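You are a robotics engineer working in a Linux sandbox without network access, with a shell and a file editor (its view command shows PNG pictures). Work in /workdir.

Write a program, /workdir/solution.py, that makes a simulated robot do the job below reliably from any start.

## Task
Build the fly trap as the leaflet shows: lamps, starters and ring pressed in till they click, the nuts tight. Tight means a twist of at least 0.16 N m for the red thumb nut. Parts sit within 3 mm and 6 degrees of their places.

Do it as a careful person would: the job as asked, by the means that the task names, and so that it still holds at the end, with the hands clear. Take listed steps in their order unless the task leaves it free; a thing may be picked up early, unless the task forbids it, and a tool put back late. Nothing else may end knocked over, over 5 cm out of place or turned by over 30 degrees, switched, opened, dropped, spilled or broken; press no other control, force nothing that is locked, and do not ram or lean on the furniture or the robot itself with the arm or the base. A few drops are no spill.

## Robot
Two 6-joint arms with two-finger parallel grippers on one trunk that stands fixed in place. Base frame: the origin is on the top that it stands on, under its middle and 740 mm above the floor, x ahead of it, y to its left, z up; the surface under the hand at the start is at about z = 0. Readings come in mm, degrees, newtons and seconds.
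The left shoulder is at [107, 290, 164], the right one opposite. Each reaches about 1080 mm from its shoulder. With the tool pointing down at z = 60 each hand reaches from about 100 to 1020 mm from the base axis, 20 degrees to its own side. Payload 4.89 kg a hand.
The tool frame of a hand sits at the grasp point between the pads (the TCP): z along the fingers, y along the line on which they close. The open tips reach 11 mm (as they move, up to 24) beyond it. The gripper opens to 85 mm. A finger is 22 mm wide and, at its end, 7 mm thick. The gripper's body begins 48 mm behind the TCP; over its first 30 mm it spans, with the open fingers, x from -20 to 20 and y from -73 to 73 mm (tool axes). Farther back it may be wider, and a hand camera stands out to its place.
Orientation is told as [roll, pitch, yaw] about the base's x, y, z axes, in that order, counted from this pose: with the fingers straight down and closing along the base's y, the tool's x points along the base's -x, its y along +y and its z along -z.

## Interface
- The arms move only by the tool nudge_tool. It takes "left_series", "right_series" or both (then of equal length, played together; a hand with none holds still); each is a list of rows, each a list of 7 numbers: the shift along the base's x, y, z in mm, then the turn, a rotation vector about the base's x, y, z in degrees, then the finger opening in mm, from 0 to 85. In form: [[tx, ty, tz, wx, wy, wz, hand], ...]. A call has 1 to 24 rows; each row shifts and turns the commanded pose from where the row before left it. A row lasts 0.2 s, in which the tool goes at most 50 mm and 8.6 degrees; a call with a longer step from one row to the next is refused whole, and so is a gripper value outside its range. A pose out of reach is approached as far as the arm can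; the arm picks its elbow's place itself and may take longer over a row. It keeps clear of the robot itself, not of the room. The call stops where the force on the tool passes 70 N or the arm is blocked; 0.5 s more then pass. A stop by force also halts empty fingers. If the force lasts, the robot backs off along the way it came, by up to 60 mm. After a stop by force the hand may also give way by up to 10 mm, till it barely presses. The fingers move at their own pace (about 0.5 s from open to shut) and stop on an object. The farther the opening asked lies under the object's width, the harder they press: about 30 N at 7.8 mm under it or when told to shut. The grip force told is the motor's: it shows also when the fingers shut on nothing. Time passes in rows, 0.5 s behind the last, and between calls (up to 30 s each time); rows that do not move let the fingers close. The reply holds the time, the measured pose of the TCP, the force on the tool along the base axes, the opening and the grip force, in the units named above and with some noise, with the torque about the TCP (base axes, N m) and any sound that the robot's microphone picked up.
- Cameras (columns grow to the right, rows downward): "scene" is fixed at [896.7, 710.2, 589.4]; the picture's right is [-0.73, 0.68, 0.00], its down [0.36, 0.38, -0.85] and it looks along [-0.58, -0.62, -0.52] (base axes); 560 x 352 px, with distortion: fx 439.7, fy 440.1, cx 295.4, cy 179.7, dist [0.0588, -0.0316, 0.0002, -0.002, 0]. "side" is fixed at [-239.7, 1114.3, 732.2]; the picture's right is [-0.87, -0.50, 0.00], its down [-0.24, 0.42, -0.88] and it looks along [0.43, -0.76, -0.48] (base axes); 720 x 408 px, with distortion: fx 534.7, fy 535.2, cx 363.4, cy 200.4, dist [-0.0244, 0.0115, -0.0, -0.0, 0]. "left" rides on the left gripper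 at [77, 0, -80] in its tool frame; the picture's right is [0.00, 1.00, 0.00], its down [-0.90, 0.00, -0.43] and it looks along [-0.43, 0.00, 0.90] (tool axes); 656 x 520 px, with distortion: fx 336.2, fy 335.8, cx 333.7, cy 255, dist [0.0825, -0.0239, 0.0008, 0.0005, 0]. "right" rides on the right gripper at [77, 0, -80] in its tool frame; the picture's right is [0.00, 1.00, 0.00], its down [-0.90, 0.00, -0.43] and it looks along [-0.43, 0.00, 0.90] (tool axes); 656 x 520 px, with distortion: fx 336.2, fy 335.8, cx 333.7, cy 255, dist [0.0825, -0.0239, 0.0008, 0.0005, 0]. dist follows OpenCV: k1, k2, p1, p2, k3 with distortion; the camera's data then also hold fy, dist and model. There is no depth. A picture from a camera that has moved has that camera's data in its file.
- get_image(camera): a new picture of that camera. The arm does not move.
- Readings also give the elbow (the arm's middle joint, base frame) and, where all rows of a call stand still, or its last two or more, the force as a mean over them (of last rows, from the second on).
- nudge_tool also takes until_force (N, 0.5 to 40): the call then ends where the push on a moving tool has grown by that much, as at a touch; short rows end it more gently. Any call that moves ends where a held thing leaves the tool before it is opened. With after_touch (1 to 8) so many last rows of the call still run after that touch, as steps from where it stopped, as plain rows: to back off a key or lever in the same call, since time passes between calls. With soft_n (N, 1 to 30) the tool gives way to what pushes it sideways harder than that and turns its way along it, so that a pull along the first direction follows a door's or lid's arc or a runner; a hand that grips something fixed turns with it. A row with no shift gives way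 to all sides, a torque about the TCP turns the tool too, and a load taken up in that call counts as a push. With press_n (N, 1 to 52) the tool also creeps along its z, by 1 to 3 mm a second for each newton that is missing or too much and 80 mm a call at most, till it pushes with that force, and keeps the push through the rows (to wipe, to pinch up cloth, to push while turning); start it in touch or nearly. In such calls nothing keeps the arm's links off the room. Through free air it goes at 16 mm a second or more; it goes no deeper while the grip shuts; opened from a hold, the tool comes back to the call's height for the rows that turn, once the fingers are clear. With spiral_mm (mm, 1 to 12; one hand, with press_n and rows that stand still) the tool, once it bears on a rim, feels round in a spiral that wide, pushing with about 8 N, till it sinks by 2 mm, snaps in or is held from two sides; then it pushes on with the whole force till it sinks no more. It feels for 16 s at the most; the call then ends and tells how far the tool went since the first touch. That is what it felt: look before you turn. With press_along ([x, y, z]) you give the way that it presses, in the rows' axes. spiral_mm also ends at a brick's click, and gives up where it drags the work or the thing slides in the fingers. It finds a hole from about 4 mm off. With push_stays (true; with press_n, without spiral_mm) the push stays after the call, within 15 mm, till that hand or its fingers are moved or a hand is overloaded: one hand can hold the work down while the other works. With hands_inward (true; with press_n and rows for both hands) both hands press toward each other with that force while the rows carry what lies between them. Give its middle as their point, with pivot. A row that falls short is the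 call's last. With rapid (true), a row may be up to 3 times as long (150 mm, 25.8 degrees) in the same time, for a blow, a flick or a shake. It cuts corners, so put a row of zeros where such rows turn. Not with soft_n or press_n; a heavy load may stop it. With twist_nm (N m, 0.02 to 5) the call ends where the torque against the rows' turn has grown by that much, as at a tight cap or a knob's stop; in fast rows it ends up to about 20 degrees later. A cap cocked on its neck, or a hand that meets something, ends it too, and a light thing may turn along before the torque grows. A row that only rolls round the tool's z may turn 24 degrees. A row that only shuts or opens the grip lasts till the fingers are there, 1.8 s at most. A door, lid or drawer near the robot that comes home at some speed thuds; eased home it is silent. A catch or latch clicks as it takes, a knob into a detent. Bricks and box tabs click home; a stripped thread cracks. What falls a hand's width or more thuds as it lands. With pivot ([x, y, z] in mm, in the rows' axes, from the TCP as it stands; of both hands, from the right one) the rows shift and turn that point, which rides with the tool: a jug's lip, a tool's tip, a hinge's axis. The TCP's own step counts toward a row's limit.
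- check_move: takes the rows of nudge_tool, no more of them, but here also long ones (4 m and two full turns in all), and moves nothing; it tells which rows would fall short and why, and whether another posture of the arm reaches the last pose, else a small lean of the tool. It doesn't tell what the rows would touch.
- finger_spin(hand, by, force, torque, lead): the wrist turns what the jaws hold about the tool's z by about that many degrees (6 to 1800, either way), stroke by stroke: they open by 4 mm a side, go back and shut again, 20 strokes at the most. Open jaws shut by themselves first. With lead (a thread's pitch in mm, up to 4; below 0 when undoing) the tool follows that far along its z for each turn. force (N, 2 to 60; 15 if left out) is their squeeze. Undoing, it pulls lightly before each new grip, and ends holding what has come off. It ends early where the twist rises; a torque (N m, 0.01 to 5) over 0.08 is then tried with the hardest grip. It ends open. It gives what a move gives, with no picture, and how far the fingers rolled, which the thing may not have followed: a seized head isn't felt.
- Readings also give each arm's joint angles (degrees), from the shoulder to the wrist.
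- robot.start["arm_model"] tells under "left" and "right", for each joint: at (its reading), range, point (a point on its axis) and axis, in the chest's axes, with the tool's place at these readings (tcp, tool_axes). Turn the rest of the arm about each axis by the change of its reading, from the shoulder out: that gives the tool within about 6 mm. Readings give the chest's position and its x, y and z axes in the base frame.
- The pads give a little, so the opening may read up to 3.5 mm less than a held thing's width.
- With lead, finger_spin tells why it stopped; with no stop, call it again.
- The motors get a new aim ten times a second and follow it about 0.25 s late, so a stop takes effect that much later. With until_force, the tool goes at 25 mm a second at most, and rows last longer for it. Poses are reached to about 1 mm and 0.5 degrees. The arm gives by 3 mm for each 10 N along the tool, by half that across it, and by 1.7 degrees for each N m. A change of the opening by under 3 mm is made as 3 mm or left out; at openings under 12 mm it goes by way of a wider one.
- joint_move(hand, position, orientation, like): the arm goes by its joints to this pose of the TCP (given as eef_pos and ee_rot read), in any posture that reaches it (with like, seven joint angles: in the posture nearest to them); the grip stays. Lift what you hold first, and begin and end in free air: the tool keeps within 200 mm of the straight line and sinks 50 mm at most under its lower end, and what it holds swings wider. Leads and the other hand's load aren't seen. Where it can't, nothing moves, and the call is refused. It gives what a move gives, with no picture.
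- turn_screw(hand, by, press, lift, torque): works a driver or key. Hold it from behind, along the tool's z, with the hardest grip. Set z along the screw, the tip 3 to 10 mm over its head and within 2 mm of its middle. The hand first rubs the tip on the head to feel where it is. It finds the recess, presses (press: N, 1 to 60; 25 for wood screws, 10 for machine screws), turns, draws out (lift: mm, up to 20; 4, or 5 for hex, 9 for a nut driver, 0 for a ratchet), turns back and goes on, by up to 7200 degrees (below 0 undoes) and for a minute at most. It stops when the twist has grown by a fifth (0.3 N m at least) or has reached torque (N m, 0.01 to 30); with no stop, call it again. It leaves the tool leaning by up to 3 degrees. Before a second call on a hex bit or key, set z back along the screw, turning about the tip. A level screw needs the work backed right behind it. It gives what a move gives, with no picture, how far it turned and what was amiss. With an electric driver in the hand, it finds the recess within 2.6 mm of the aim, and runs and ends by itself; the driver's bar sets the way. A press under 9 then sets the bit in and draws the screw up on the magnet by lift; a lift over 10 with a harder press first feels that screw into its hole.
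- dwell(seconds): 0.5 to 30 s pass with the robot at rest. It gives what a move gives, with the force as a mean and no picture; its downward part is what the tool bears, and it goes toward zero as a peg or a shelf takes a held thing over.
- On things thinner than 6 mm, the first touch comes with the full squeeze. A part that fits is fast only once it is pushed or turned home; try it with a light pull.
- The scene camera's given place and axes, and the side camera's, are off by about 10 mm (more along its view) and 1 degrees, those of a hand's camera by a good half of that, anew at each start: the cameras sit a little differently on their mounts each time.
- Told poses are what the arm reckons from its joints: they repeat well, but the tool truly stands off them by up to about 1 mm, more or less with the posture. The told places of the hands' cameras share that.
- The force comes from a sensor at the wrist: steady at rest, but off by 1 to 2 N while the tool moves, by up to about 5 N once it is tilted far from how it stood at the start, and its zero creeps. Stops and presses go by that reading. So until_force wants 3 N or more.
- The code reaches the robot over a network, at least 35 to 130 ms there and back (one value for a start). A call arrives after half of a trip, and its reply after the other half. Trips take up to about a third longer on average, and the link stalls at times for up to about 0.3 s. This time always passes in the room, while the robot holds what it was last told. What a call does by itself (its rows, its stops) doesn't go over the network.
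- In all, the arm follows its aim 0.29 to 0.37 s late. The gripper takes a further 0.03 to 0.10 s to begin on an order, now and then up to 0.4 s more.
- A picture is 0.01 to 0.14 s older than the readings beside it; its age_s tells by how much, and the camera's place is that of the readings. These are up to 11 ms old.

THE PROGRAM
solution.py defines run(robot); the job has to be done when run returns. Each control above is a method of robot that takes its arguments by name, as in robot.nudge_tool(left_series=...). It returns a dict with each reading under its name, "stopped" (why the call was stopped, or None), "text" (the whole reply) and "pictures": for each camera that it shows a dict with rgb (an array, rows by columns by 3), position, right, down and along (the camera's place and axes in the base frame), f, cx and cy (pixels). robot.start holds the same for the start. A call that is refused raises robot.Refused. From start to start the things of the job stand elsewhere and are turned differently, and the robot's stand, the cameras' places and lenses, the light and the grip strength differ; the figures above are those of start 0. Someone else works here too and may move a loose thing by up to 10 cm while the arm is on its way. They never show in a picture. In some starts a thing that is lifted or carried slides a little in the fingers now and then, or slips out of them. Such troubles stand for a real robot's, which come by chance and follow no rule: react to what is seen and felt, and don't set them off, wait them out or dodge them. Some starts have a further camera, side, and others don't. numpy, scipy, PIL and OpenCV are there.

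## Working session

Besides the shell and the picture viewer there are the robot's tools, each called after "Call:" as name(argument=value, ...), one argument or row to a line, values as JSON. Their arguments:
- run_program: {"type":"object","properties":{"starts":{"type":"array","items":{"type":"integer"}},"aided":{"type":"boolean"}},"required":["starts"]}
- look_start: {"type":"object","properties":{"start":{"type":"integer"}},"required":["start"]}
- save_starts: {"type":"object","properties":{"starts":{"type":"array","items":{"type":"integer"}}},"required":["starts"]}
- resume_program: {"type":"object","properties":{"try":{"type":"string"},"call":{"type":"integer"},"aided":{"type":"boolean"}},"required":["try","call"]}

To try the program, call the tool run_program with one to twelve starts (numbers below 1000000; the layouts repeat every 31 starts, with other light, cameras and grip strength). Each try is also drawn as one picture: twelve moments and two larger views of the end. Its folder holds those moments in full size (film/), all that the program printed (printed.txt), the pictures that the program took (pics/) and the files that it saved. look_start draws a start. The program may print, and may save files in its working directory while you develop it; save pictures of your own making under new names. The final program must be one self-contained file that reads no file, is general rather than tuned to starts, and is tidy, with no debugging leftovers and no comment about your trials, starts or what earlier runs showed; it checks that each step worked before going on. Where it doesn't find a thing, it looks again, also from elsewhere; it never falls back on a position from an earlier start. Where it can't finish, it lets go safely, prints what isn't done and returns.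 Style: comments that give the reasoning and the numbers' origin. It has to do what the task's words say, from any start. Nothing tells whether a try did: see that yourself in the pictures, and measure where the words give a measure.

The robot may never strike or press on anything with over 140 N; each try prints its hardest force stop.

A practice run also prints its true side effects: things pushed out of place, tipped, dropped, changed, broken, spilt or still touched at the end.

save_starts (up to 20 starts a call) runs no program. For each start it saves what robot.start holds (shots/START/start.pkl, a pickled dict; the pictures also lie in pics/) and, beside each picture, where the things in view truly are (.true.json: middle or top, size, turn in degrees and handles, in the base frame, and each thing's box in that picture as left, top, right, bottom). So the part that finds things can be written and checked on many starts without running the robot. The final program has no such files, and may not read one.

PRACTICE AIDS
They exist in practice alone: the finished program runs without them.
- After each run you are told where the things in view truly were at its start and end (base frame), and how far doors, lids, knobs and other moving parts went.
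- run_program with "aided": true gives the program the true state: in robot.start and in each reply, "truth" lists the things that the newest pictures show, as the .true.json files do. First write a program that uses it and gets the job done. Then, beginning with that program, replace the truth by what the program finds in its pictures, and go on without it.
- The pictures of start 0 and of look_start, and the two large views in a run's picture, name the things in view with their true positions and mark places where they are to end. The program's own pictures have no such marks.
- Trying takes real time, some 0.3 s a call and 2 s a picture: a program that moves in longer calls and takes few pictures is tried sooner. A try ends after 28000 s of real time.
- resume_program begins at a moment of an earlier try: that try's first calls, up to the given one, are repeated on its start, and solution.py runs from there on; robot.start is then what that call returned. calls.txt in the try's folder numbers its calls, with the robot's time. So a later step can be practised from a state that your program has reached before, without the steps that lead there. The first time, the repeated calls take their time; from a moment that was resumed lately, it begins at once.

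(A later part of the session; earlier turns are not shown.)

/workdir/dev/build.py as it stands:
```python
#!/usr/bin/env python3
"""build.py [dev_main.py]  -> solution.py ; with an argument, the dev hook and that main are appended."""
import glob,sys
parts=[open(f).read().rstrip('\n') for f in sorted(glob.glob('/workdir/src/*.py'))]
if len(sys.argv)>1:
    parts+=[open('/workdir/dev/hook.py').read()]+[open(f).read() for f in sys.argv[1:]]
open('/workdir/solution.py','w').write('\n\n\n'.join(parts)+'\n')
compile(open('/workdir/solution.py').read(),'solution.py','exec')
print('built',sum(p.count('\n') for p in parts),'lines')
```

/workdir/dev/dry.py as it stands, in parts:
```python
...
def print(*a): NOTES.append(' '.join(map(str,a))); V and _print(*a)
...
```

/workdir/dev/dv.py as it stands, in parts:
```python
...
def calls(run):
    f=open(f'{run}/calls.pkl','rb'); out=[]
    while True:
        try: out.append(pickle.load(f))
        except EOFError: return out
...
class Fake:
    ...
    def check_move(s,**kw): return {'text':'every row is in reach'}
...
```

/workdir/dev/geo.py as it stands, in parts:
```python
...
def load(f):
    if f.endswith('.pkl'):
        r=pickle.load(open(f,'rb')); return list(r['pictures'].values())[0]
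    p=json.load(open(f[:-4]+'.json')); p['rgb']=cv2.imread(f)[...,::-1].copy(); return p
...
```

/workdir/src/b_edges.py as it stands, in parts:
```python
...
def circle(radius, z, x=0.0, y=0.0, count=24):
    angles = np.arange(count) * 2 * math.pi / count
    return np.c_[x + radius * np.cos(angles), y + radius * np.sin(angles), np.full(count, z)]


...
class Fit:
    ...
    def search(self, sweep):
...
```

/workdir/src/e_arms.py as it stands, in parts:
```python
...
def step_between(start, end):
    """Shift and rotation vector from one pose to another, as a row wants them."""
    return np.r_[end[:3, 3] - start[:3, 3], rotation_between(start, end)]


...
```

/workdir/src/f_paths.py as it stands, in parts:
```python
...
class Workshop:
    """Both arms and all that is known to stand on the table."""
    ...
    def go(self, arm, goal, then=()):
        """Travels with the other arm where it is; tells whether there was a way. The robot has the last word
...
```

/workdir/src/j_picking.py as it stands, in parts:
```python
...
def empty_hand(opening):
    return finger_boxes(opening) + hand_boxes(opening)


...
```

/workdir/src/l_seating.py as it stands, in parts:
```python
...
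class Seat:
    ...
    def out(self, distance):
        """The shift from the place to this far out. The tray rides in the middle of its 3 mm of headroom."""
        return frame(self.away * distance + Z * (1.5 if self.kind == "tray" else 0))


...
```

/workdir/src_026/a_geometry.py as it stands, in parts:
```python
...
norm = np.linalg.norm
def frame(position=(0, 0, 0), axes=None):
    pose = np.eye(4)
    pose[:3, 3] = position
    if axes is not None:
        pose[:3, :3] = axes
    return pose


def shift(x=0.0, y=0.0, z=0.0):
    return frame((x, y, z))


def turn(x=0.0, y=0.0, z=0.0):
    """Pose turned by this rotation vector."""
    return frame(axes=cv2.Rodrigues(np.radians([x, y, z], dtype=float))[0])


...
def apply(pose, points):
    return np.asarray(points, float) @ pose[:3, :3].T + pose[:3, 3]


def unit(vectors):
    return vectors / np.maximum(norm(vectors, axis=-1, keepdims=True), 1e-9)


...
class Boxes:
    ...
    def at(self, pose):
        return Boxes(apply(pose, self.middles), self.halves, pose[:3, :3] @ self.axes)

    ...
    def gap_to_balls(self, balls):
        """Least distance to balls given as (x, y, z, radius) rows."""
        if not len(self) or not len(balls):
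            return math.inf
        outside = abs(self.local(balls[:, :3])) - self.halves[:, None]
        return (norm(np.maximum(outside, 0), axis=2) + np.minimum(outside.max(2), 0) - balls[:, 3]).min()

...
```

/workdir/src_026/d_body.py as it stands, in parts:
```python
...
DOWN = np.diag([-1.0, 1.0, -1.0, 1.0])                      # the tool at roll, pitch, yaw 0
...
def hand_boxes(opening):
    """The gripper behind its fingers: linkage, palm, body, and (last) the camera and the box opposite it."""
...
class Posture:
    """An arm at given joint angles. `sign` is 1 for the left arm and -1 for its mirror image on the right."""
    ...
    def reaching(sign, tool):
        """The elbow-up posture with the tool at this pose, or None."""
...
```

```bash
cd /workdir && python - <<'E'
import pickle
f=open('runs/028_start11/calls.pkl','rb'); n=0
import numpy as np
np.set_printoptions(precision=1,suppress=True,linewidth=170)
while True:
    try: name,kw,q=pickle.load(f)
    except EOFError: break
    if n in (107,112,182,183,184):
        rows=np.array(list(kw.values())[0]); print(n,q['text'][:300]); print(rows[-5:])
    if n in (186,187,188,189):
        rows=np.array(list(kw.values())[0]); print(n,rows.sum(0)); print([l for l in q['text'].split('\n') if 'reach' in l], q['right_eef_pos'],q['right_ee_rot'],q['right_joint angles'],q['left_joint angles'], q['right_opening'])
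    n+=1
E
cat dev/why.py | head -50
```

```text
107 left hand would fall short: row 18, 19, 20 (row 18: the arm would meet the robot's body; short by 19.0 mm and 0.0 degrees; another posture of the arm reaches the last pose)
[[ -0.9   6.6 -16.6   1.1   2.   -3.6   0. ]
 [-23.   39.8 -38.6   0.    0.   -0.    0. ]
 [ 17.3  10.    0.    0.    0.    0.    0. ]
 [ 24.2  14.    0.    0.    0.    0.    0. ]
 [ 23.  -39.8  38.6   0.    0.    0.    0. ]]
112 right hand would fall short: row 21, 22 (row 21: the arm would meet the robot's body; short by 35.0 mm and 0.0 degrees; another posture of the arm reaches the last pose)
[[ -0.    0.  -34.7   0.    0.    0.    0. ]
 [-36.9  -0.  -47.3   0.    0.   -0.    0. ]
 [  0.  -20.    0.    0.    0.    0.    0. ]
 [  0.  -28.    0.    0.    0.    0.    0. ]
 [ 36.9   0.   47.3   0.    0.    0.    0. ]]
182 right hand would fall short: row 17 (row 17: the arm would meet the robot's body; short by 19.0 mm and 0.0 degrees; another posture of the arm reaches the last pose)
[[-16.7  40.9 -21.9   1.5  -2.2   5.5  35. ]
 [-16.7  40.9 -21.9   1.5  -2.2   5.5  35. ]
 [-16.7  40.9 -21.9   1.5  -2.2   5.5  35. ]
 [  6.1  36.4 -47.3   0.    0.   -0.   35. ]
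 [ -1.8 -10.9  30.    0.    0.    0.   35. ]]
183 right hand would fall short: row 17 (row 17: the arm would meet the robot's body; short by 19.0 mm and 0.0 degrees; another posture of the arm reaches the last pose)
[[-16.7  40.9 -21.9   1.5  -2.2   5.5  27. ]
 [-16.7  40.9 -21.9   1.5  -2.2   5.5  27. ]
 [-16.7  40.9 -21.9   1.5  -2.2   5.5  27. ]
 [  6.1  36.4 -47.3   0.    0.   -0.   27. ]
 [ -1.8 -10.9  30.    0.    0.    0.   27. ]]
184 every row is in reach
[[  0.    0.  -59.4   0.    0.    0.    0. ]
 [-24.5   6.6 -54.4  -0.    0.   -0.    0. ]
 [-15.5 -58.    0.    0.    0.    0.    0. ]
 [-17.6 -65.7   0.    0.    0.    0.    0. ]
 [ 24.5  -6.6  54.4   0.    0.    0.    0. ]]
186 [ -80.8  274.7 -226.    13.8   -3.4   63.7    0. ]
[] [192.3, 400.3, 81.9] [0.0, -25.2, 165.0] [64.4, 53.1, 0.0, 53.1, 101.2, 65.3, -101.8] [75.0, -35.0, 0.0, 115.0, 79.9, 89.9, 23.4] 0.0
187 [-16.3   3.9 -36.3   0.1  -0.1   0.    0. ]
["right hand out of reach, approached as far as the arm can: row 4 (row 4: the arm would meet the robot's body; short by 5.0 mm and 0.0 degrees)"] [179.0, 403.1, 51.4] [0.0, -25.2, 165.0] [65.3, 54.6, 0.0, 55.1, 105.1, 65.2, -100.7] [75.0, -35.0, 0.0, 115.0, 79.9, 89.9, 23.4] 0.0
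188 [-11.3   2.6 -24.2  -0.1  -0.2   0.    0. ]
["right hand out of reach, approached as far as the arm can: row 1 (row 1: the arm would meet the robot's body; short by 4.0 mm and 0.0 degrees)"] [179.1, 403.1, 51.6] [0.0, -25.2, 165.0] [65.3, 54.6, 0.0, 55.1, 105.1, 65.2, -100.7] [75.0, -35.0, 0.0, 115.0, 79.9, 89.9, 23.4] 0.0
189 [-22.9 -62.3 -12.5  -0.   -0.1   0.    0. ]
[] [161.3, 350.1, 45.2] [-0.5, -25.1, 165.2] [64.9, 46.9, 0.0, 71.0, 113.6, 65.2, -101.1] [75.0, -35.0, 0.0, 115.0, 79.9, 89.9, 23.4] 0.0
Nut: body z 4..15 with tapered skirt (not symmetric). finger_spin is SLOW in real time (7 min a nut); replay of a resume ~10 min.
src complete (m_clearing, n_job). Dev build: python dev/build.py dev/args.py dev/main.py (args: FROM,FIRST,LAST,SPIN). dev/dry.py RUN STATE = planner-only dry run. dev/ed.py edit()/between().
# explains a failed travel
def why(shop,arm,tool,then=()):
    P=[Posture.reaching(arm.sign,p) for p in (tool,*then)]; body=arm.travelling_body()
    _print('WHY',arm.name,'from',arm.posture.joints.round(),arm.tool[:3,3].round(),'to',P[0].joints.round(),tool[:3,3].round(),'other',arm.other.posture.joints.round())
    sp=shop.space(arm); sg=shop.space(arm,other_gives_way=True)
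    _print('  start gap',round(sp.gap(arm.posture,body)),'goal gap',round(sp.gap(P[0],body)),'alone',round(sg.gap(P[0],body)),'raised start',[round(sg.gap(raised(arm.posture,z),body)) for z in (240,310,390)],'raised goal',[round(sg.gap(raised(P[0],z),body)) for z in (240,310,390)])
    _print('  parkings',[(p.joints[:2].round().tolist(),int(bool(shop.way(arm,P[0],p))),int(bool(shop.way(arm.other,p,arm.posture)))) for p in itertools.islice(shop.parkings(arm,P,body),6)])
_travel=Workshop.travel
def _t2(self,arm,tool,then=()):
    try: return _travel(self,arm,tool,then)
    except NoWay:
        if 'view' not in [f.name for f in traceback.extract_stack()[-3:]]:
            if all(Posture.reaching(arm.sign,p) for p in (tool,*then)): why(self,arm,tool,then)
            else: _print('WHY unreachable')
        raise
Workshop.travel=_t2
```

```bash
cd /workdir && cat > dev/x_self.py <<'E'
import re
def run(robot):
    shop=Workshop(robot); rng=np.random.default_rng(1); out=[]
    print(shop.go(shop.right,Posture(-1,[-10,-20,95,75,90,0])), shop.go(shop.left,Posture(1,[75,-35,115,80,90,0])))
    for arm in (shop.right,shop.left):
        n=0
        while n<220:
            az=rng.uniform(-70,45); lean=rng.uniform(0,58) if arm is shop.right else rng.uniform(25,60); d=az+rng.normal(0,35); spin=rng.uniform(0,360); op=rng.choice([0,35,85])
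            R=turn(z=d)@turn(y=lean)@turn(z=spin)@DOWN
            poses=[]
            for _ in range(200):
                r=rng.uniform(85,175); a=az+rng.normal(0,6); z=rng.choice([rng.uniform(15,60),rng.uniform(15,170)])
                p=shift(60+r*math.cos(math.radians(a)),420+r*math.sin(math.radians(a)),z)@R
                P=Posture.reaching(arm.sign,p)
                if P is not None: poses.append(p)
                if len(poses)==24: break
            if len(poses)<24: continue
            n+=1
            ps=[arm.aim]+poses
            rows=[[float(v) for v in (*step_between(a,b),op)] for a,b in zip(ps,ps[1:])]
            try: text=robot.check_move(**{arm.name+'_series':rows})['text']
            except robot.Refused as e: text='REFUSED '+str(e)
            out.append((arm.sign,op,np.array(poses),text,arm.other.posture.joints,arm.posture.joints))
    _pk.dump(out,open('self.pkl','wb'))
E
python dev/build.py dev/x_self.py
```

```text
built 2479 lines
```

Call:
run_program(
  starts=[11],
)

```text
start 11: the program ran to its end; ended at 56 s after 442 calls; force stops 0; side effects: none; picture: runs/029_start11/film.png
truly, at the start (base frame, mm): wide grille middle [496.0, 221.0, 59.0], turned -105.0 degrees; narrow grille middle [443.0, 299.0, 59.0], turned -105.0 degrees; wide grille middle [531.0, 212.0, 59.0], turned -105.0 degrees; narrow grille middle [410.0, 182.0, 59.0], turned -105.0 degrees; yellow trap card middle [461.0, 231.0, 59.0], turned -105.0 degrees; grooved post middle [329.0, 329.0, 72.0], turned -89.0 degrees; grooved post middle [330.0, 293.0, 72.0], turned -89.0 degrees; grooved post middle [330.0, 257.0, 72.0], turned -89.0 degrees; grooved post middle [331.0, 221.0, 72.0], turned -89.0 degrees; fly trap roof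 middle [434.0, -295.0, 12.0], turned -91.0 degrees; orange catch tray middle [416.0, -548.0, 10.0], turned 70.0 degrees; blue lamp middle [397.0, 411.0, 8.0], turned -82.0 degrees; lamp starter middle [58.0, 165.0, 11.0], turned -144.0 degrees; blue lamp middle [197.0, 12.0, 8.0], turned 175.0 degrees; lamp starter middle [156.0, 371.0, 11.0], turned 80.0 degrees; red thumb nut middle [190.0, -530.0, 8.0], turned -31.0 degrees
truly, at the end (base frame, mm): wide grille middle [496.0, 221.0, 59.0], turned -105.0 degrees; narrow grille middle [443.0, 299.0, 59.0], turned -105.0 degrees; wide grille middle [531.0, 212.0, 59.0], turned -105.0 degrees; narrow grille middle [410.0, 182.0, 59.0], turned -105.0 degrees; yellow trap card middle [461.0, 231.0, 59.0], turned -105.0 degrees; grooved post middle [329.0, 329.0, 72.0], turned -89.0 degrees; grooved post middle [330.0, 293.0, 72.0], turned -89.0 degrees; grooved post middle [330.0, 257.0, 72.0], turned -89.0 degrees; grooved post middle [331.0, 221.0, 72.0], turned -89.0 degrees; fly trap roof middle [434.0, -295.0, 12.0], turned -91.0 degrees; orange catch tray middle [416.0, -548.0, 10.0], turned 70.0 degrees; blue lamp middle [397.0, 411.0, 8.0], turned -82.0 degrees; lamp starter middle [58.0, 165.0, 11.0], turned -144.0 degrees; blue lamp middle [197.0, 12.0, 8.0], turned 175.0 degrees; lamp starter middle [156.0, 371.0, 11.0], turned 80.0 degrees; red thumb nut middle [190.0, -530.0, 8.0], turned -31.0 degrees
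False True
```

```bash
cd /workdir && cat dev/dv.py | head -30; cat > tmp/self1.py <<'E'
import pickle,re,sys,collections
sys.path.insert(0,'dev')
from dv import *
import numpy as np
D=pickle.load(open('runs/029_start11/self.pkl','rb'))
c=collections.Counter()
S=[]
for sign,op,poses,text,oj,aj in D:
    m=re.search(r'fall short: row ([\d, ]+) \(row \d+: ([^;]*);',text)
    c[(sign,m.group(2) if m else text[:40])]+=1
    if text.startswith('REFUSED'): continue
    bad={int(v) for v in m.group(1).split(',')} if m else set()
    for k,p in enumerate(poses): S.append((sign,op,p,(k+1) in bad))
print(c); print(D[0][3]); print(D[5][3]); print(D[300][3])
pickle.dump(S,open('tmp/selfS.pkl','wb'))
import matplotlib; matplotlib.use('Agg'); import matplotlib.pyplot as plt
fig,ax=plt.subplots(2,3,figsize=(13,7))
for i,sign in enumerate((-1,1)):
  for j,(l0,l1) in enumerate(((0,20),(20,40),(40,60))):
    for s,op,p,bad in S:
        pass
    A=np.array([(np.hypot(p[0,3]-60,p[1,3]-420),p[2,3],bad) for s,op,p,bad in S if s==sign and l0<=np.degrees(np.arccos(-p[2,2]))<l1])
    if len(A): ax[i,j].scatter(A[:,0],A[:,1],c=np.where(A[:,2],'r','g'),s=5); ax[i,j].set_title(f'{sign} lean {l0}-{l1}')
plt.tight_layout(); plt.savefig('tmp/self.png',dpi=75)
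E
python tmp/self1.py
```

```text
# loads the solution's modules into one namespace + debug helpers
import glob,pickle,json,os,sys
import numpy as np
np.set_printoptions(precision=2,suppress=True,linewidth=170)
for _f in sorted(glob.glob('/workdir/src/*.py')): exec(compile(open(_f).read(),_f,'exec'))
def _told(p):
    return frame(p['position'],Rotation.from_matrix(np.stack([p['right'],p['down'],p['along']],1)).as_matrix())
def _tool(r,h): return frame(r[h+'_eef_pos'],Rotation.from_euler('xyz',r[h+'_ee_rot'],degrees=True).as_matrix()@np.diag([-1.,1,-1]))
def loadshot(f,fix=np.zeros(6)):
    r=pickle.load(open(f,'rb')); h,p=list(r['pictures'].items())[0]
    M=shift(77,0,-80)@turn(y=-25.5)@turn(z=90); tool=frame(r[h+'_eef_pos'],_told(p)[:3,:3]@M[:3,:3].T)
    s=Shot(p,tool@M@displaced(fix),tool,r[h+'_opening']); s.told=tool@M; s.side=h; return s
def orth(s,pose,ur,vr,k=6,grid=10,gain=110):
    U,V=np.meshgrid(np.arange(ur[0],ur[1],1/k),np.arange(vr[0],vr[1],1/k))
    im=np.clip(s.colours(s.project(apply(pose,np.stack([U,V,0*U],-1))))*gain,0,255).astype(np.uint8)[...,::-1].copy(); ov=im.copy()
    for a in np.arange(np.ceil(ur[0]/grid)*grid,ur[1],grid):
        x=int(round((a-ur[0])*k)); cv2.line(ov,(x,0),(x,im.shape[0]),(0,255,255),1)
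        for m in (im,ov): cv2.putText(m,'%g'%a,(x+1,10),0,0.35,(0,255,0))
    for a in np.arange(np.ceil(vr[0]/grid)*grid,vr[1],grid):
        y=int(round((a-vr[0])*k)); cv2.line(ov,(0,y),(im.shape[1],y),(0,255,255),1)
        for m in (im,ov): cv2.putText(m,'%g'%a,(1,y-1),0,0.35,(0,255,0))
    return cv2.addWeighted(im,0.7,ov,0.3,0)
def overlay(fit,k=0,zoom=3,crop=True,pad=25):
    t=fit.trace(2.0)[k]; at,w=t.edges(1.3); s=t.shot
    im=np.clip(s.rgb*110,0,255).astype(np.uint8)[...,::-1]
    a=np.zeros(2,int); b=np.array([s.width,s.height])
    if crop and len(t.start): a=np.maximum(t.start.min(0)-pad,0).astype(int); b=np.minimum(t.start.max(0)+pad,b).astype(int)
    im=cv2.resize(im[a[1]:b[1],a[0]:b[0]],None,fx=zoom,fy=zoom,interpolation=cv2.INTER_CUBIC)
    for p,o,ww in zip(t.start,at,w):
        q=((p-a+0.5)*zoom-0.5)*8
Counter({(1, "the arm would meet the robot's body"): 191, (-1, "the arm would meet the robot's body"): 129, (-1, 'the arm would meet the other arm'): 46, (-1, 'joint 6 at its end (1 is at the shoulder)'): 43, (1, "the arm can't take that pose from this posture"): 29, (-1, 'joint 3, 6 at its end (1 is at the shoulder)'): 1, (-1, 'every row is in reach'): 1})
right hand would fall short: row 2, 3, 4, 8, 9 (row 2: the arm would meet the robot's body; short by 18.0 mm and 0.0 degrees; another posture of the arm reaches the last pose)
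right hand would fall short: row 7, 9, 11, 12, 13, 14, 15, 18, 23, 24 (row 7: the arm would meet the robot's body; short by 19.0 mm and 0.0 degrees; no clear posture reaches the last pose from here; it does with the tool turned by [25.0, 12.0, -11.0] degrees about the base axes)
left hand would fall short: row 1, 2, 3, 4, 5, 6, 7, 8, 9, 10, 11, 12, 13, 14, 15, 16, 17, 18, 19, 20, 21, 22, 23, 24 (row 1: the arm would meet the robot's body; short by 229.0 mm and 108.0 degrees; no clear posture reaches the last pose from here; it does with the tool turned by [5.0, 14.0, -1.0] degrees about the base axes)Traceback (most recent call last):
  File "/workdir/tmp/self1.py", line 16, in <module>
    import matplotlib; matplotlib.use('Agg'); import matplotlib.pyplot as plt
    ^^^^^^^^^^^^^^^^^
ModuleNotFoundError: No module named 'matplotlib'
```

```bash
cd /workdir && cat > tmp/self1.py <<'E'
import pickle,re,sys,collections
sys.path.insert(0,'dev')
from dv import *
D=pickle.load(open('runs/029_start11/self.pkl','rb'))
S=[]
for sign,op,poses,text,oj,aj in D:
    m=re.search(r'fall short: row ([\d, ]+) \(row \d+: ([^;]*); short by ([\d.]+) mm and ([\d.]+)',text)
    if not m: continue
    if 'body' not in m.group(2) or float(m.group(4))>3: continue
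    bad={int(v) for v in m.group(1).split(',')}
    for k,p in enumerate(poses): S.append((sign,op,p,(k+1) in bad))
pickle.dump(S,open('tmp/selfS.pkl','wb'))
im=np.full((700,1200,3),255,np.uint8)
for s,op,p,bad in S:
    l=np.degrees(np.arccos(-p[2,2])); j=int(l//20); i=int(s>0)
    r=np.hypot(p[0,3]-60,p[1,3]-420)
    cv2.circle(im,(int(j*400+(r-80)*4),int(i*350+340-p[2,3]*2)),2,(0,0,255) if bad else (0,160,0),-1)
for j in range(3):
    for r in (100,120,140,160): cv2.line(im,(j*400+(r-80)*4,0),(j*400+(r-80)*4,700),(200,200,200),1); cv2.putText(im,str(r),(j*400+(r-80)*4,348),0,0.4,(0,0,0))
cv2.imwrite('tmp/self.png',im); print(len(S),sum(s[0]>0 for s in S))
E
python tmp/self1.py
```

```text
3120 768
```

View /workdir/tmp/self.png

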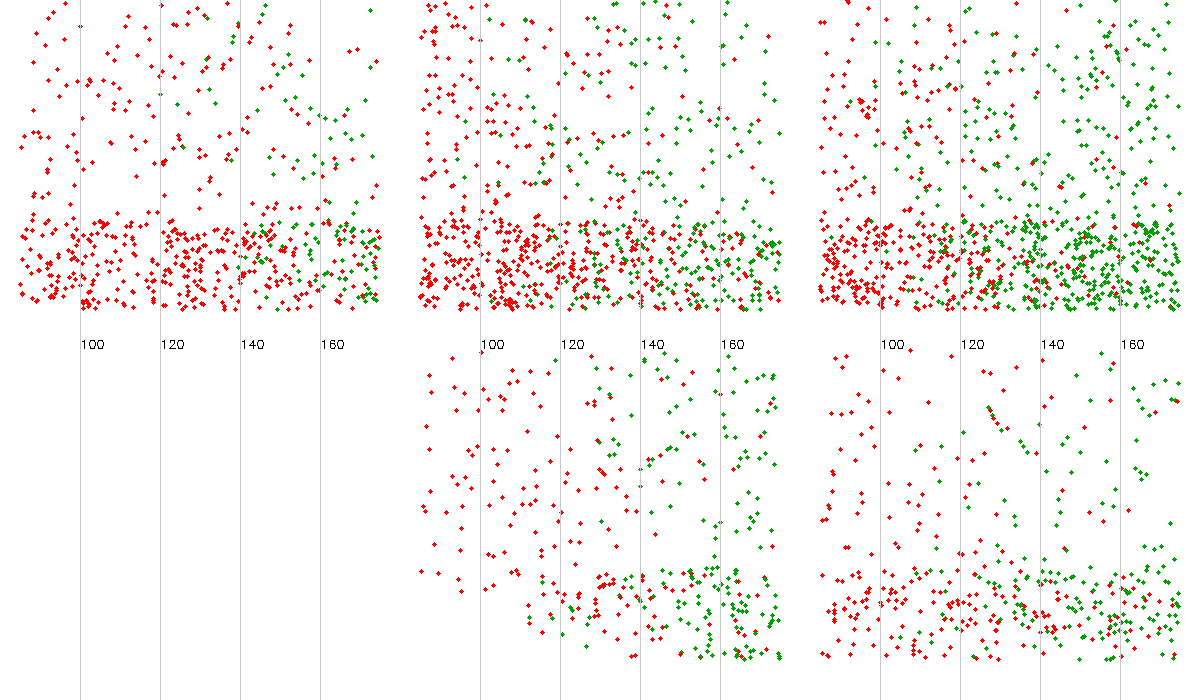

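```bash
cd /workdir && cat > tmp/self2.py <<'E'
import pickle,re,sys,collections
sys.path.insert(0,'dev')
from dv import *
S=pickle.load(open('tmp/selfS.pkl','rb'))
def best(f,y):
    o=np.argsort(f); f=f[o]; y=y[o]
    err=np.cumsum(~y)+ (y.sum()-np.cumsum(y)); k=err.argmin(); return round(f[k],1), int(np.cumsum(~y)[k]), int(y.sum()-np.cumsum(y)[k])
axis=np.c_[np.full(18,60),np.full(18,420),np.linspace(0,170,18),np.zeros(18)]
for sign in (-1,1):
    T=[s for s in S if s[0]==sign]; y=np.array([s[3] for s in T])
    print(sign,len(T),y.sum())
    for name,fn in dict(asked=lambda op:empty_hand(op),open=lambda op:empty_hand(85),shut=lambda op:empty_hand(0),nofing=lambda op:hand_boxes(85),nocam=lambda op:empty_hand(85)[:-2],nocam0=lambda op:empty_hand(op)[:-2],palm=lambda op:hand_boxes(85)[4:],palm2=lambda op:hand_boxes(85)[4:6]).items():
        f=np.array([fn(op).at(p).gap_to_balls(axis) for _,op,p,_ in T]); print(name,best(f,y))
    for z in (20,0,-20,-40,-60,-80):
        f=np.array([norm(apply(p,(0,0,z))[:2]-[60,420]) for _,op,p,_ in T]); print(z,best(f,y))
E
python tmp/self2.py
```

```text
-1 2352 1446
asked (np.float64(94.5), 197, 242)
open (np.float64(89.8), 147, 237)
shut (np.float64(99.4), 244, 227)
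nofing (np.float64(102.3), 254, 177)
nocam (np.float64(97.5), 197, 179)
nocam0 (np.float64(96.9), 169, 243)
palm (np.float64(105.2), 230, 270)
palm2 (np.float64(118.8), 239, 171)
20 (np.float64(133.1), 331, 284)
0 (np.float64(144.2), 338, 228)
-20 (np.float64(148.9), 264, 258)
-40 (np.float64(154.6), 209, 284)
-60 (np.float64(168.3), 267, 218)
-80 (np.float64(178.4), 276, 210)
1 768 424
asked (np.float64(106.4), 99, 78)
open (np.float64(93.3), 54, 116)
shut (np.float64(105.4), 66, 113)
nofing (np.float64(113.6), 119, 84)
nocam (np.float64(98.0), 43, 101)
nocam0 (np.float64(105.7), 63, 84)
palm (np.float64(119.3), 99, 117)
palm2 (np.float64(119.5), 42, 132)
20 (np.float64(132.8), 101, 77)
0 (np.float64(145.6), 107, 69)
-20 (np.float64(147.8), 56, 115)
-40 (np.float64(162.8), 70, 105)
-60 (np.float64(178.1), 87, 90)
-80 (np.float64(190.2), 90, 94)
```

```bash
cd /workdir && cat > tmp/self3.py <<'E'
import pickle,re,sys,collections
sys.path.insert(0,'dev')
from dv import *
D=pickle.load(open('runs/029_start11/self.pkl','rb'))
axis=np.c_[np.full(18,60),np.full(18,420),np.linspace(0,170,18),np.zeros(18)]
B=[]
for sign,op,poses,text,oj,aj in D:
    m=re.search(r'fall short: row ([\d, ]+) \(row (\d+): ([^;]*); short by ([\d.]+) mm and ([\d.]+)',text)
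    if not m or 'body' not in m.group(3) or float(m.group(5))>1: continue
    k=int(m.group(2))-1; s=float(m.group(4))
    if k==0: continue
    d=poses[k][:3,3]-poses[k-1][:3,3]; p=frame(-unit(d)*s)@poses[k]
    B.append((sign,op,p,poses[k],s,norm(d)))
print(len(B))
for sign,op,p,q,s,L in B[:70]:
    h=empty_hand(85).at(p); g=[round(h[[i]].gap_to_balls(axis)) for i in range(len(h))]
    h=empty_hand(85).at(q); gq=round(h.gap_to_balls(axis))
    print(sign,op,'z',round(p[2,3]),'r',round(norm(p[:2,3]-[60,420])),'short',s,round(L),round(L/max(1,L-s),2),'fing',min(g[:2]),'link',min(g[2:6]),'palm',g[6],'body',g[7],'box',g[8],'cam',g[9],'| end',gq)
E
python tmp/self3.py
```

```text
89
-1 0 z 36 r 105 short 18.0 37 1.97 fing 97 link 121 palm 132 body 159 box 176 cam 102 | end 83
-1 0 z 36 r 153 short 15.0 36 1.71 fing 99 link 91 palm 98 body 122 box 122 cam 175 | end 80
-1 85 z 54 r 129 short 19.0 43 1.81 fing 96 link 107 palm 118 body 150 box 181 cam 126 | end 85
-1 35 z 42 r 131 short 19.0 62 1.44 fing 96 link 108 palm 119 body 141 box 122 cam 186 | end 80
-1 85 z 40 r 106 short 3.0 37 1.09 fing 88 link 99 palm 104 body 107 box 77 cam 160 | end 75
-1 35 z 69 r 108 short 31.0 107 1.41 fing 71 link 93 palm 108 body 149 box 166 cam 131 | end 60
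-1 35 z 40 r 150 short 16.0 43 1.59 fing 94 link 98 palm 109 body 147 box 178 cam 125 | end 79
-1 35 z 50 r 124 short 5.0 39 1.15 fing 94 link 114 palm 128 body 157 box 183 cam 118 | end 93
-1 35 z 36 r 143 short 85.0 102 5.95 fing 97 link 92 palm 98 body 128 box 169 cam 123 | end 37
-1 85 z 89 r 114 short 67.0 72 15.38 fing 85 link 103 palm 116 body 132 box 165 cam 76 | end 66
-1 85 z 47 r 145 short 9.0 24 1.61 fing 99 link 112 palm 125 body 176 box 192 cam 173 | end 98
-1 0 z 58 r 146 short 84.0 123 3.17 fing 101 link 94 palm 98 body 115 box 112 cam 173 | end 79
-1 35 z 29 r 99 short 7.0 67 1.12 fing 86 link 114 palm 127 body 156 box 125 cam 176 | end 81
-1 0 z 39 r 127 short 37.0 79 1.88 fing 104 link 115 palm 125 body 155 box 184 cam 125 | end 70
-1 0 z 56 r 141 short 33.0 75 1.78 fing 91 link 101 palm 113 body 164 box 164 cam 186 | end 76
-1 0 z 36 r 116 short 33.0 59 2.26 fing 98 link 114 palm 126 body 139 box 109 cam 182 | end 79
-1 85 z 54 r 138 short 26.0 34 4.15 fing 89 link 72 palm 77 body 94 box 101 cam 151 | end 49
-1 0 z 37 r 139 short 17.0 54 1.45 fing 95 link 115 palm 132 body 188 box 183 cam 192 | end 80
-1 35 z 70 r 120 short 56.0 141 1.66 fing 67 link 77 palm 88 body 138 box 140 cam 161 | end 51
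-1 0 z 44 r 117 short 115.0 130 8.5 fing 97 link 112 palm 123 body 139 box 113 cam 181 | end 79
-1 0 z 55 r 144 short 41.0 41 41.05 fing 93 link 105 palm 118 body 170 box 171 cam 188 | end 55
-1 0 z 87 r 125 short 4.0 61 1.07 fing 103 link 121 palm 133 body 149 box 181 cam 89 | end 88
-1 85 z 34 r 113 short 27.0 68 1.66 fing 104 link 123 palm 132 body 152 box 179 cam 88 | end 62
-1 85 z 62 r 137 short 42.0 42 41.61 fing 90 link 106 palm 120 body 161 box 184 cam 141 | end 65
-1 35 z 57 r 135 short 108.0 140 4.36 fing 97 link 103 palm 111 body 127 box 172 cam 91 | end 55
-1 85 z 42 r 116 short 16.0 42 1.62 fing 91 link 116 palm 132 body 159 box 133 cam 186 | end 79
-1 85 z 80 r 109 short 22.0 65 1.52 fing 98 link 112 palm 119 body 132 box 167 cam 72 | end 64
-1 35 z 45 r 154 short 4.0 24 1.2 fing 101 link 81 palm 89 body 114 box 158 cam 122 | end 77
-1 85 z 34 r 155 short 40.0 39 38.93 fing 98 link 94 palm 105 body 153 box 162 cam 178 | end 62
-1 0 z 31 r 146 short 10.0 58 1.21 fing 99 link 112 palm 124 body 171 box 191 cam 165 | end 93
-1 35 z 27 r 109 short 80.0 88 10.88 fing 89 link 109 palm 122 body 140 box 110 cam 177 | end 93
-1 0 z 29 r 113 short 20.0 73 1.38 fing 97 link 119 palm 132 body 155 box 179 cam 93 | end 76
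-1 85 z 88 r 131 short 39.0 107 1.58 fing 85 link 88 palm 96 body 113 box 159 cam 81 | end 70
-1 85 z 21 r 159 short 22.0 35 2.74 fing 106 link 88 palm 96 body 122 box 131 cam 172 | end 66
-1 85 z 87 r 137 short 61.0 65 15.56 fing 91 link 77 palm 80 body 91 box 93 cam 152 | end 72
-1 35 z 52 r 134 short 36.0 62 2.38 fing 86 link 99 palm 113 body 142 box 174 cam 94 | end 82
-1 35 z 25 r 114 short 14.0 69 1.26 fing 95 link 108 palm 119 body 139 box 117 cam 179 | end 82
-1 35 z 40 r 118 short 18.0 70 1.34 fing 103 link 118 palm 130 body 144 box 116 cam 186 | end 96
-1 85 z 70 r 132 short 58.0 59 58.86 fing 95 link 112 palm 125 body 150 box 130 cam 190 | end 58
-1 0 z 42 r 134 short 26.0 39 2.93 fing 95 link 83 palm 85 body 91 box 146 cam 80 | end 65
-1 35 z 28 r 125 short 31.0 38 5.15 fing 93 link 106 palm 116 body 127 box 169 cam 71 | end 73
-1 35 z 49 r 105 short 24.0 60 1.67 fing 84 link 75 palm 78 body 103 box 141 cam 84 | end 75
-1 35 z 52 r 142 short 48.0 47 46.6 fing 96 link 96 palm 102 body 130 box 171 cam 120 | end 66
-1 85 z 38 r 148 short 44.0 67 2.94 fing 93 link 96 palm 108 body 161 box 175 cam 167 | end 50
-1 35 z 34 r 132 short 49.0 60 5.49 fing 85 link 104 palm 120 body 179 box 173 cam 182 | end 42
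-1 35 z 34 r 155 short 19.0 38 2.03 fing 100 link 102 palm 114 body 168 box 177 cam 174 | end 85
-1 0 z 21 r 137 short 33.0 35 14.58 fing 100 link 118 palm 132 body 170 box 193 cam 145 | end 69
-1 0 z 31 r 133 short 47.0 62 4.23 fing 92 link 108 palm 123 body 174 box 166 cam 192 | end 61
-1 35 z 22 r 111 short 43.0 46 14.76 fing 91 link 97 palm 104 body 104 box 76 cam 161 | end 53
-1 85 z 48 r 106 short 7.0 77 1.1 fing 92 link 118 palm 129 body 154 box 174 cam 95 | end 87
-1 85 z 74 r 123 short 36.0 109 1.49 fing 85 link 104 palm 117 body 142 box 120 cam 180 | end 75
-1 0 z 50 r 140 short 48.0 78 2.6 fing 101 link 92 palm 92 body 93 box 88 cam 159 | end 43
-1 85 z 32 r 128 short 33.0 58 2.32 fing 89 link 99 palm 108 body 127 box 169 cam 89 | end 57
-1 85 z 48 r 127 short 39.0 64 2.57 fing 103 link 99 palm 102 body 119 box 105 cam 172 | end 80
-1 85 z 81 r 114 short 58.0 116 2.0 fing 103 link 105 palm 111 body 122 box 161 cam 78 | end 79
-1 0 z 41 r 118 short 15.0 45 1.5 fing 90 link 116 palm 133 body 160 box 179 cam 103 | end 88
-1 85 z 55 r 156 short 21.0 40 2.13 fing 99 link 91 palm 103 body 152 box 164 cam 165 | end 89
-1 35 z 87 r 132 short 63.0 104 2.55 fing 88 link 72 palm 74 body 84 box 137 cam 83 | end 47
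-1 85 z 46 r 146 short 45.0 62 3.67 fing 101 link 84 palm 87 body 96 box 98 cam 159 | end 54
1 85 z 54 r 126 short 44.0 113 1.64 fing 97 link 119 palm 134 body 171 box 153 cam 195 | end 77
1 85 z 54 r 133 short 32.0 44 3.57 fing 86 link 104 palm 118 body 176 box 175 cam 176 | end 56
1 85 z 99 r 113 short 26.0 80 1.48 fing 104 link 116 palm 124 body 139 box 172 cam 85 | end 67
1 0 z 52 r 139 short 25.0 29 7.4 fing 93 link 110 palm 124 body 179 box 187 cam 177 | end 78
1 0 z 57 r 121 short 36.0 39 13.51 fing 94 link 113 palm 127 body 159 box 183 cam 128 | end 60
1 35 z 48 r 116 short 25.0 45 2.25 fing 107 link 114 palm 122 body 131 box 170 cam 78 | end 66
1 85 z 57 r 104 short 10.0 15 2.84 fing 97 link 111 palm 119 body 134 box 166 cam 70 | end 61
1 35 z 29 r 140 short 4.0 39 1.11 fing 93 link 101 palm 112 body 154 box 181 cam 148 | end 91
1 85 z 74 r 144 short 59.0 74 4.84 fing 95 link 105 palm 117 body 149 box 183 cam 121 | end 106
1 35 z 54 r 142 short 37.0 62 2.48 fing 97 link 118 palm 134 body 185 box 178 cam 196 | end 61
1 35 z 57 r 149 short 45.0 49 11.53 fing 97 link 105 palm 116 body 172 box 181 cam 176 | end 63
```

```bash
cd /workdir && cat > tmp/self4.py <<'E'
import pickle,re,sys,collections
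sys.path.insert(0,'dev')
from dv import *
D=pickle.load(open('runs/029_start11/self.pkl','rb'))
def surf(b):
    g=np.array([p for p in itertools.product(np.linspace(-1,1,7),repeat=3) if np.abs(p).max()==1])
    return (g[None]*b.halves[:,None]+b.middles[:,None])
P85=surf(empty_hand(85))
free=[];blk=[]
for sign,op,poses,text,oj,aj in D:
    m=re.search(r'fall short: row ([\d, ]+) \(row (\d+): ([^;]*); short by ([\d.]+) mm and ([\d.]+)',text)
    bad={int(v)-1 for v in m.group(1).split(',')} if m else set()
    free+=[(op,p) for k,p in enumerate(poses) if k not in bad]
    if m and 'body' in m.group(3) and float(m.group(5))<1 and int(m.group(2))>1: blk.append((op,poses[int(m.group(2))-1]))
print(len(free),len(blk))
names=['fing']*2+['link']*4+['palm','body','box','cam']
for label,pts in (('85',lambda op:P85),('asked',lambda op:surf(empty_hand(op)))):
  print(label)
  for nm in ('fing','link','palm','body','box','cam'):
    idx=[i for i,n in enumerate(names) if n==nm]
    Q=np.vstack([apply(p,pts(op)[idx].reshape(-1,3)) for op,p in free]); r=norm(Q[:,:2]-[60,420],axis=1)
    print(nm,[ (int(np.sort(r[(Q[:,2]>=z)&(Q[:,2]<z+15)])[3]) if ((Q[:,2]>=z)&(Q[:,2]<z+15)).sum()>50 else None) for z in range(-15,240,15)])
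E
python tmp/self4.py
```

```text
1824 89
85
fing [98, 87, 82, 90, 90, 87, 59, 58, 65, 72, 77, 78, 78, 77, 77, 85, None]
link [140, 110, 107, 89, 87, 84, 80, 74, 74, 71, 72, 75, 74, 68, 69, 69, 71]
palm [176, 154, 129, 120, 104, 101, 90, 87, 84, 85, 80, 80, 79, 80, 80, 76, 77]
body [None, None, None, 208, 181, 160, 139, 128, 114, 90, 91, 91, 94, 87, 88, 85, 83]
box [None, 204, 193, 182, 175, 159, 102, 82, 68, 69, 70, 75, 77, 76, 67, 63, 63]
cam [200, 194, 189, 161, 126, 104, 92, 82, 66, 64, 58, 63, 61, 62, 51, 53, 49]
asked
fing [92, 80, 81, 78, 70, 65, 59, 60, 69, 72, 70, 78, 81, 87, 95, 102, None]
link [137, 110, 108, 89, 90, 90, 84, 74, 76, 69, 71, 75, 73, 74, 73, 75, 74]
palm [176, 154, 129, 120, 104, 101, 90, 87, 84, 85, 80, 80, 79, 80, 80, 76, 77]
body [None, None, None, 208, 181, 160, 139, 128, 114, 90, 91, 91, 94, 87, 88, 85, 83]
box [None, 204, 193, 182, 175, 159, 102, 82, 68, 69, 70, 75, 77, 76, 67, 63, 63]
cam [200, 194, 189, 161, 126, 104, 92, 82, 66, 64, 58, 63, 61, 62, 51, 53, 49]
```

```bash
cd /workdir && cat >> tmp/self4.py <<'E'
print()
H=empty_hand(85)
def minr(p,z0,z1,idx=slice(None)):
    Q=apply(p,P85[idx].reshape(-1,3)); m=(Q[:,2]>=z0)&(Q[:,2]<z1)
    return norm(Q[m,:2]-[60,420],axis=1).min() if m.any() else 999
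F=np.array([[minr(p,-50,60,slice(0,2)),minr(p,60,90),minr(p,90,400)] for op,p in free]); B=np.array([[minr(p,-50,60,slice(0,2)),minr(p,60,90),minr(p,90,400)] for op,p in blk])
print('free low finger r hist',np.histogram(F[:,0],np.arange(80,112,2))[0])
print('free mid r hist',np.histogram(F[:,1],np.arange(70,112,2))[0])
print('free high r hist',np.histogram(F[:,2],np.arange(50,112,2))[0])
print(B[(B[:,0]>88)&(B[:,1]>85)&(B[:,2]>70)].round())
# all rows, fingers the closest part
S=pickle.load(open('tmp/selfS.pkl','rb'))
A=np.array([[minr(p,-50,60,slice(0,2)),minr(p,60,90),minr(p,90,400),bad,p[2,3]] for s,op,p,bad in S if s<0])
A=A[(A[:,1]>100)&(A[:,2]>95)]
for r in range(80,116,2):
    m=(A[:,0]>=r)&(A[:,0]<r+2); print(r,m.sum(),A[m,3].mean().round(2))
E
python tmp/self4.py | tail -42
```

```text
free low finger r hist [ 1  0  0  1  7 10  6  9 21 26 16 43 35 33 31]
free mid r hist [ 0  1  3  3  2  4  3  7 13 20 17 12 17 20 23 42 47 48 41 42]
free high r hist [ 3  3  2  5  4  8  7 10  9 15 12 17 33 25 31 34 36 38 40 46 50 50 46 42 57 47 54 38 43 70]
[[106.  93. 110.]
 [111.  98. 111.]
 [999. 999.  72.]
 [999. 999.  79.]
 [109. 101.  81.]
 [ 93. 101. 105.]
 [999. 131.  93.]
 [ 94.  87.  72.]
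 [ 96. 100. 102.]
 [ 94.  97.  73.]
 [122. 136.  79.]
 [ 88. 114. 100.]
 [ 96.  96.  89.]
 [ 91.  98.  99.]
 [106. 122. 120.]
 [ 98. 100. 100.]
 [161. 153.  88.]
 [ 94.  92.  97.]
 [ 98. 108. 113.]
 [150.  91.  89.]]
80 1 1.0
82 3 1.0
84 0 nan
86 4 1.0
88 5 0.4
90 6 0.67
92 1 1.0
94 8 0.5
96 8 0.38
98 12 0.25
100 13 0.46
102 18 0.17
104 18 0.39
106 20 0.15
108 13 0.38
110 31 0.35
112 20 0.25
114 30 0.37/workdir/tmp/self4.py:38: RuntimeWarning: Mean of empty slice.
  m=(A[:,0]>=r)&(A[:,0]<r+2); print(r,m.sum(),A[m,3].mean().round(2))
numpy/_core/_methods.py:144: RuntimeWarning: invalid value encountered in scalar divide
  ret = ret.dtype.type(ret / rcount)
```

```bash
cd /workdir && cat dev/ed.py | head -20; cat dev/dry.py; sed -n 30,200p dev/dv.py | grep -n "class Fake" -A45
```

```text
def edit(p,*pairs):
    s=open(p).read()
    for a,b in pairs:
        assert s.count(a)==1,(p,a,s.count(a))
        s=s.replace(a,b)
    open(p,'w').write(s)
def between(p,a,b=None):
    s=open(p).read(); i=s.index(a); return s[i:s.index(b,i)] if b else s[i:]
"""Planner-only dry run: python dev/dry.py RUN STATE [first seat] ; vision is stubbed, the robot is kinematic."""
exec(open('/workdir/dev/dv.py').read())
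import time,traceback,types
_print=print; V=False; NOTES=[]
def print(*a): NOTES.append(' '.join(map(str,a))); V and _print(*a)
class Fit:
    def __init__(s,jobs,sigma,sweep=None,start=None): s.values=np.zeros(len(sigma)); s.share=0.95; s.count=100; s.evidence=50
def _look(self):
    s=types.SimpleNamespace(eye=self.tool@MOUNT,tool=self.tool,opening=self.opening)
    s.robot=(self.posture.boxes()[:5]+self.other.posture.boxes()+(finger_boxes(self.opening)+hand_boxes(self.opening)[:-1]).at(self.tool)+empty_hand(self.other.opening).at(self.other.tool))
    s.project=lambda p:p[:,:2]; s.colours=lambda p:np.ones((1,p.shape[1],3))*np.where(np.arange(p.shape[1])%10==0,2,1)[None,:,None]**np.array([LABEL(),0,0])
    return s
Arm.look=_look
RNG=np.random.default_rng(0)
def LABEL(): return int(RNG.integers(2))
_grasp=grasp
def grasp(arm,thing,hold):
    setattr(arm.robot,arm.name+'_width',hold.width); _grasp(arm,thing,hold)
_drag=slide_out
def slide_out(shop,thing,r):
    m=thing.middle(); shop.left.robot.left_width=shop.left.robot.right_width=0; _drag(shop,thing,r); print('pushed',thing.kind,m.round(),thing.middle().round())
def advance(shop,arm,seat,to,force,pace):
    out=still_out(shop,arm,seat); stop=0 if force>20 else seat.bears
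    if force>20: arm.sounds+='snap'
    if out>max(to,stop)+0.01: arm.follow([[arm.aim,frame(shop.base.pose[:3,:3]@seat.away*(max(to,stop)-out))@arm.aim]],8)
    return to<stop
def find_again(shop,thing): pass
Fake.finger_spin=lambda s,**k: dict(s.start,**{'stopped':'twist','fingers rolled':0})
_set=set_down
def set_down(shop,arm,spots):
    t=arm.held; r=t.rested; _set(shop,arm,spots); print('moved',t.kind,'from',r[:2,3].round(),'to',t.pose[:2,3].round())
_nudge=Arm.nudge; WORST=[]
def _n2(self,steps,**o):
    r=_nudge(self,steps,**o)
    if Posture.reaching(self.sign,self.tool) is None: print('UNREACHABLE',self.name,self.tool[:3,3],[f.name for f in traceback.extract_stack()[-6:-1]])
    return r
Arm.nudge=_n2
def dry(shop,first=0,last=99):
    NOTES.clear(); t0=time.time(); k=first
    for a in shop.arms: setattr(a.robot,a.name+'_width',a.hold.width if a.held else 0)
    try:
        homes=[(b,b.pose) for b in loose(shop,'block')]
        for k,seat in list(enumerate(SEATS))[first:last]:
            t=time.time(); insist(shop,seat,build_in,seat)
            for b,h in homes*(k==0): insist(shop,seat,put_back,b,h)
            if time.time()-t>15: print(f'slow {k} {seat.kind} {time.time()-t:.0f}s')
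            V and _print(k,seat.kind,round(time.time()-t,1))
        clear_hands(shop); ok=True
    except (Trouble,Lost) as t: print('STOP',k,t); ok=False
    return ok,round(time.time()-t0),shop.left.robot.rows//5,list(NOTES)
if __name__=='__main__':
    V=True
    _print(dry(offline(sys.argv[1],sys.argv[2]),*map(int,sys.argv[3:])))
29:class Fake:
30-    """Kinematics-only robot for planning offline."""
31-    class Refused(Exception): pass
32-    def __init__(s,reply):
33-        s.start=dict(reply); s.start['text']=''; s.rows=0
34-    def check_move(s,**kw): return {'text':'every row is in reach'}
35-    def nudge_tool(s,**kw):
36-        r=s.start
37-        for h,sg in (('left',1),('right',-1)):
38-            if h+'_series' in kw:
39-                t=_tool(r,h)
40-                for row in kw[h+'_series']: t=stepped(t,np.array(row[:6])); s.rows+=1
41-                p=Posture.reaching(sg,t)
42-                r[h+'_eef_pos']=t[:3,3]; r[h+'_ee_rot']=Rotation.from_matrix((t@DOWN)[:3,:3]).as_euler('xyz',degrees=True)
43-                if p: r[h+'_joint angles']=np.insert(p.joints,2,0)
44-                r[h+'_opening']=max(row[6],getattr(s,h+'_width',0))
45-        r['stopped']=None
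46-        return r
47-def offline(run,name,n=None):
48-    st=pickle.load(open(f'/workdir/runs/{run}/state_{name}.pkl','rb'))
49-    if 'reply' in st and n is None: reply=st['reply']
50-    else:
51-        C=calls(f'/workdir/runs/{run}'); reply=[c[2] for c in C[:n or st['n']] if 'left_eef_pos' in c[2]][-1]
52-    shop=Workshop(Fake(reply)); shop.wall=st['wall']; shop.unseen=Boxes()
53-    for d in st['things']:
54-        t=Thing(d['kind'],d['pose']); t.__dict__.update(d); shop.things.append(t)
55-    shop.base=[t for t in shop.things if t.kind=='base'][0]
56-    for t in shop.things: t.support=shop.base if getattr(t,'on_base',None) is not None else None if t.support is None else shop.things[t.support]
57-    for a,d in zip(shop.arms,st['arms']):
58-        a.camera_fix,a.asked,a.grip=d['fix'],d['asked'],d['grip']
59-        if d['held'] is not None: a.held=shop.things[d['held']]; a.hold=Hold.__new__(Hold); a.hold.__dict__.update(d['hold'])
60-    return shop
61-def run_shots(run,state=None):
62-    """Calibrated shots of a run by call number (works for resumed runs too)."""
63-    run='/workdir/runs/'+run; C=calls(run)
64-    st=pickle.load(open(sorted(glob.glob(run+'/state_*.pkl'))[0],'rb')); fix=dict(zip(('left','right'),[a['fix'] for a in st['arms']]))
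65-    L=pickle.load(open(f'{run}/shots.pkl','rb'))
66-    off=min(int(os.path.basename(f)[1:5]) for f in glob.glob(run+'/c[0-9]*.png'))-[k for k,c in enumerate(C) if c[2].get('pictures') and k][0]
67-    class Lazy(dict):
68-        def __missing__(s,m):
69-            n,h,tool,op,mm,hv,ax=[l for l in L if l[0]==m][0]
70-            p=dict(C[n-off][2]['pictures'][h]); p['rgb']=cv2.imread(f'{run}/c{n:04d}_{h}.png')[...,::-1].copy()
71-            t=Shot(p,tool@MOUNT@displaced(fix[h]),tool,op); t.robot=Boxes(mm,hv,ax); t.n=n; t.side=h; s[m]=t; return t
72-    S=Lazy(); S.numbers=[l[0] for l in L]; S.reply=lambda n: C[n-off][2]
73-    return S
```

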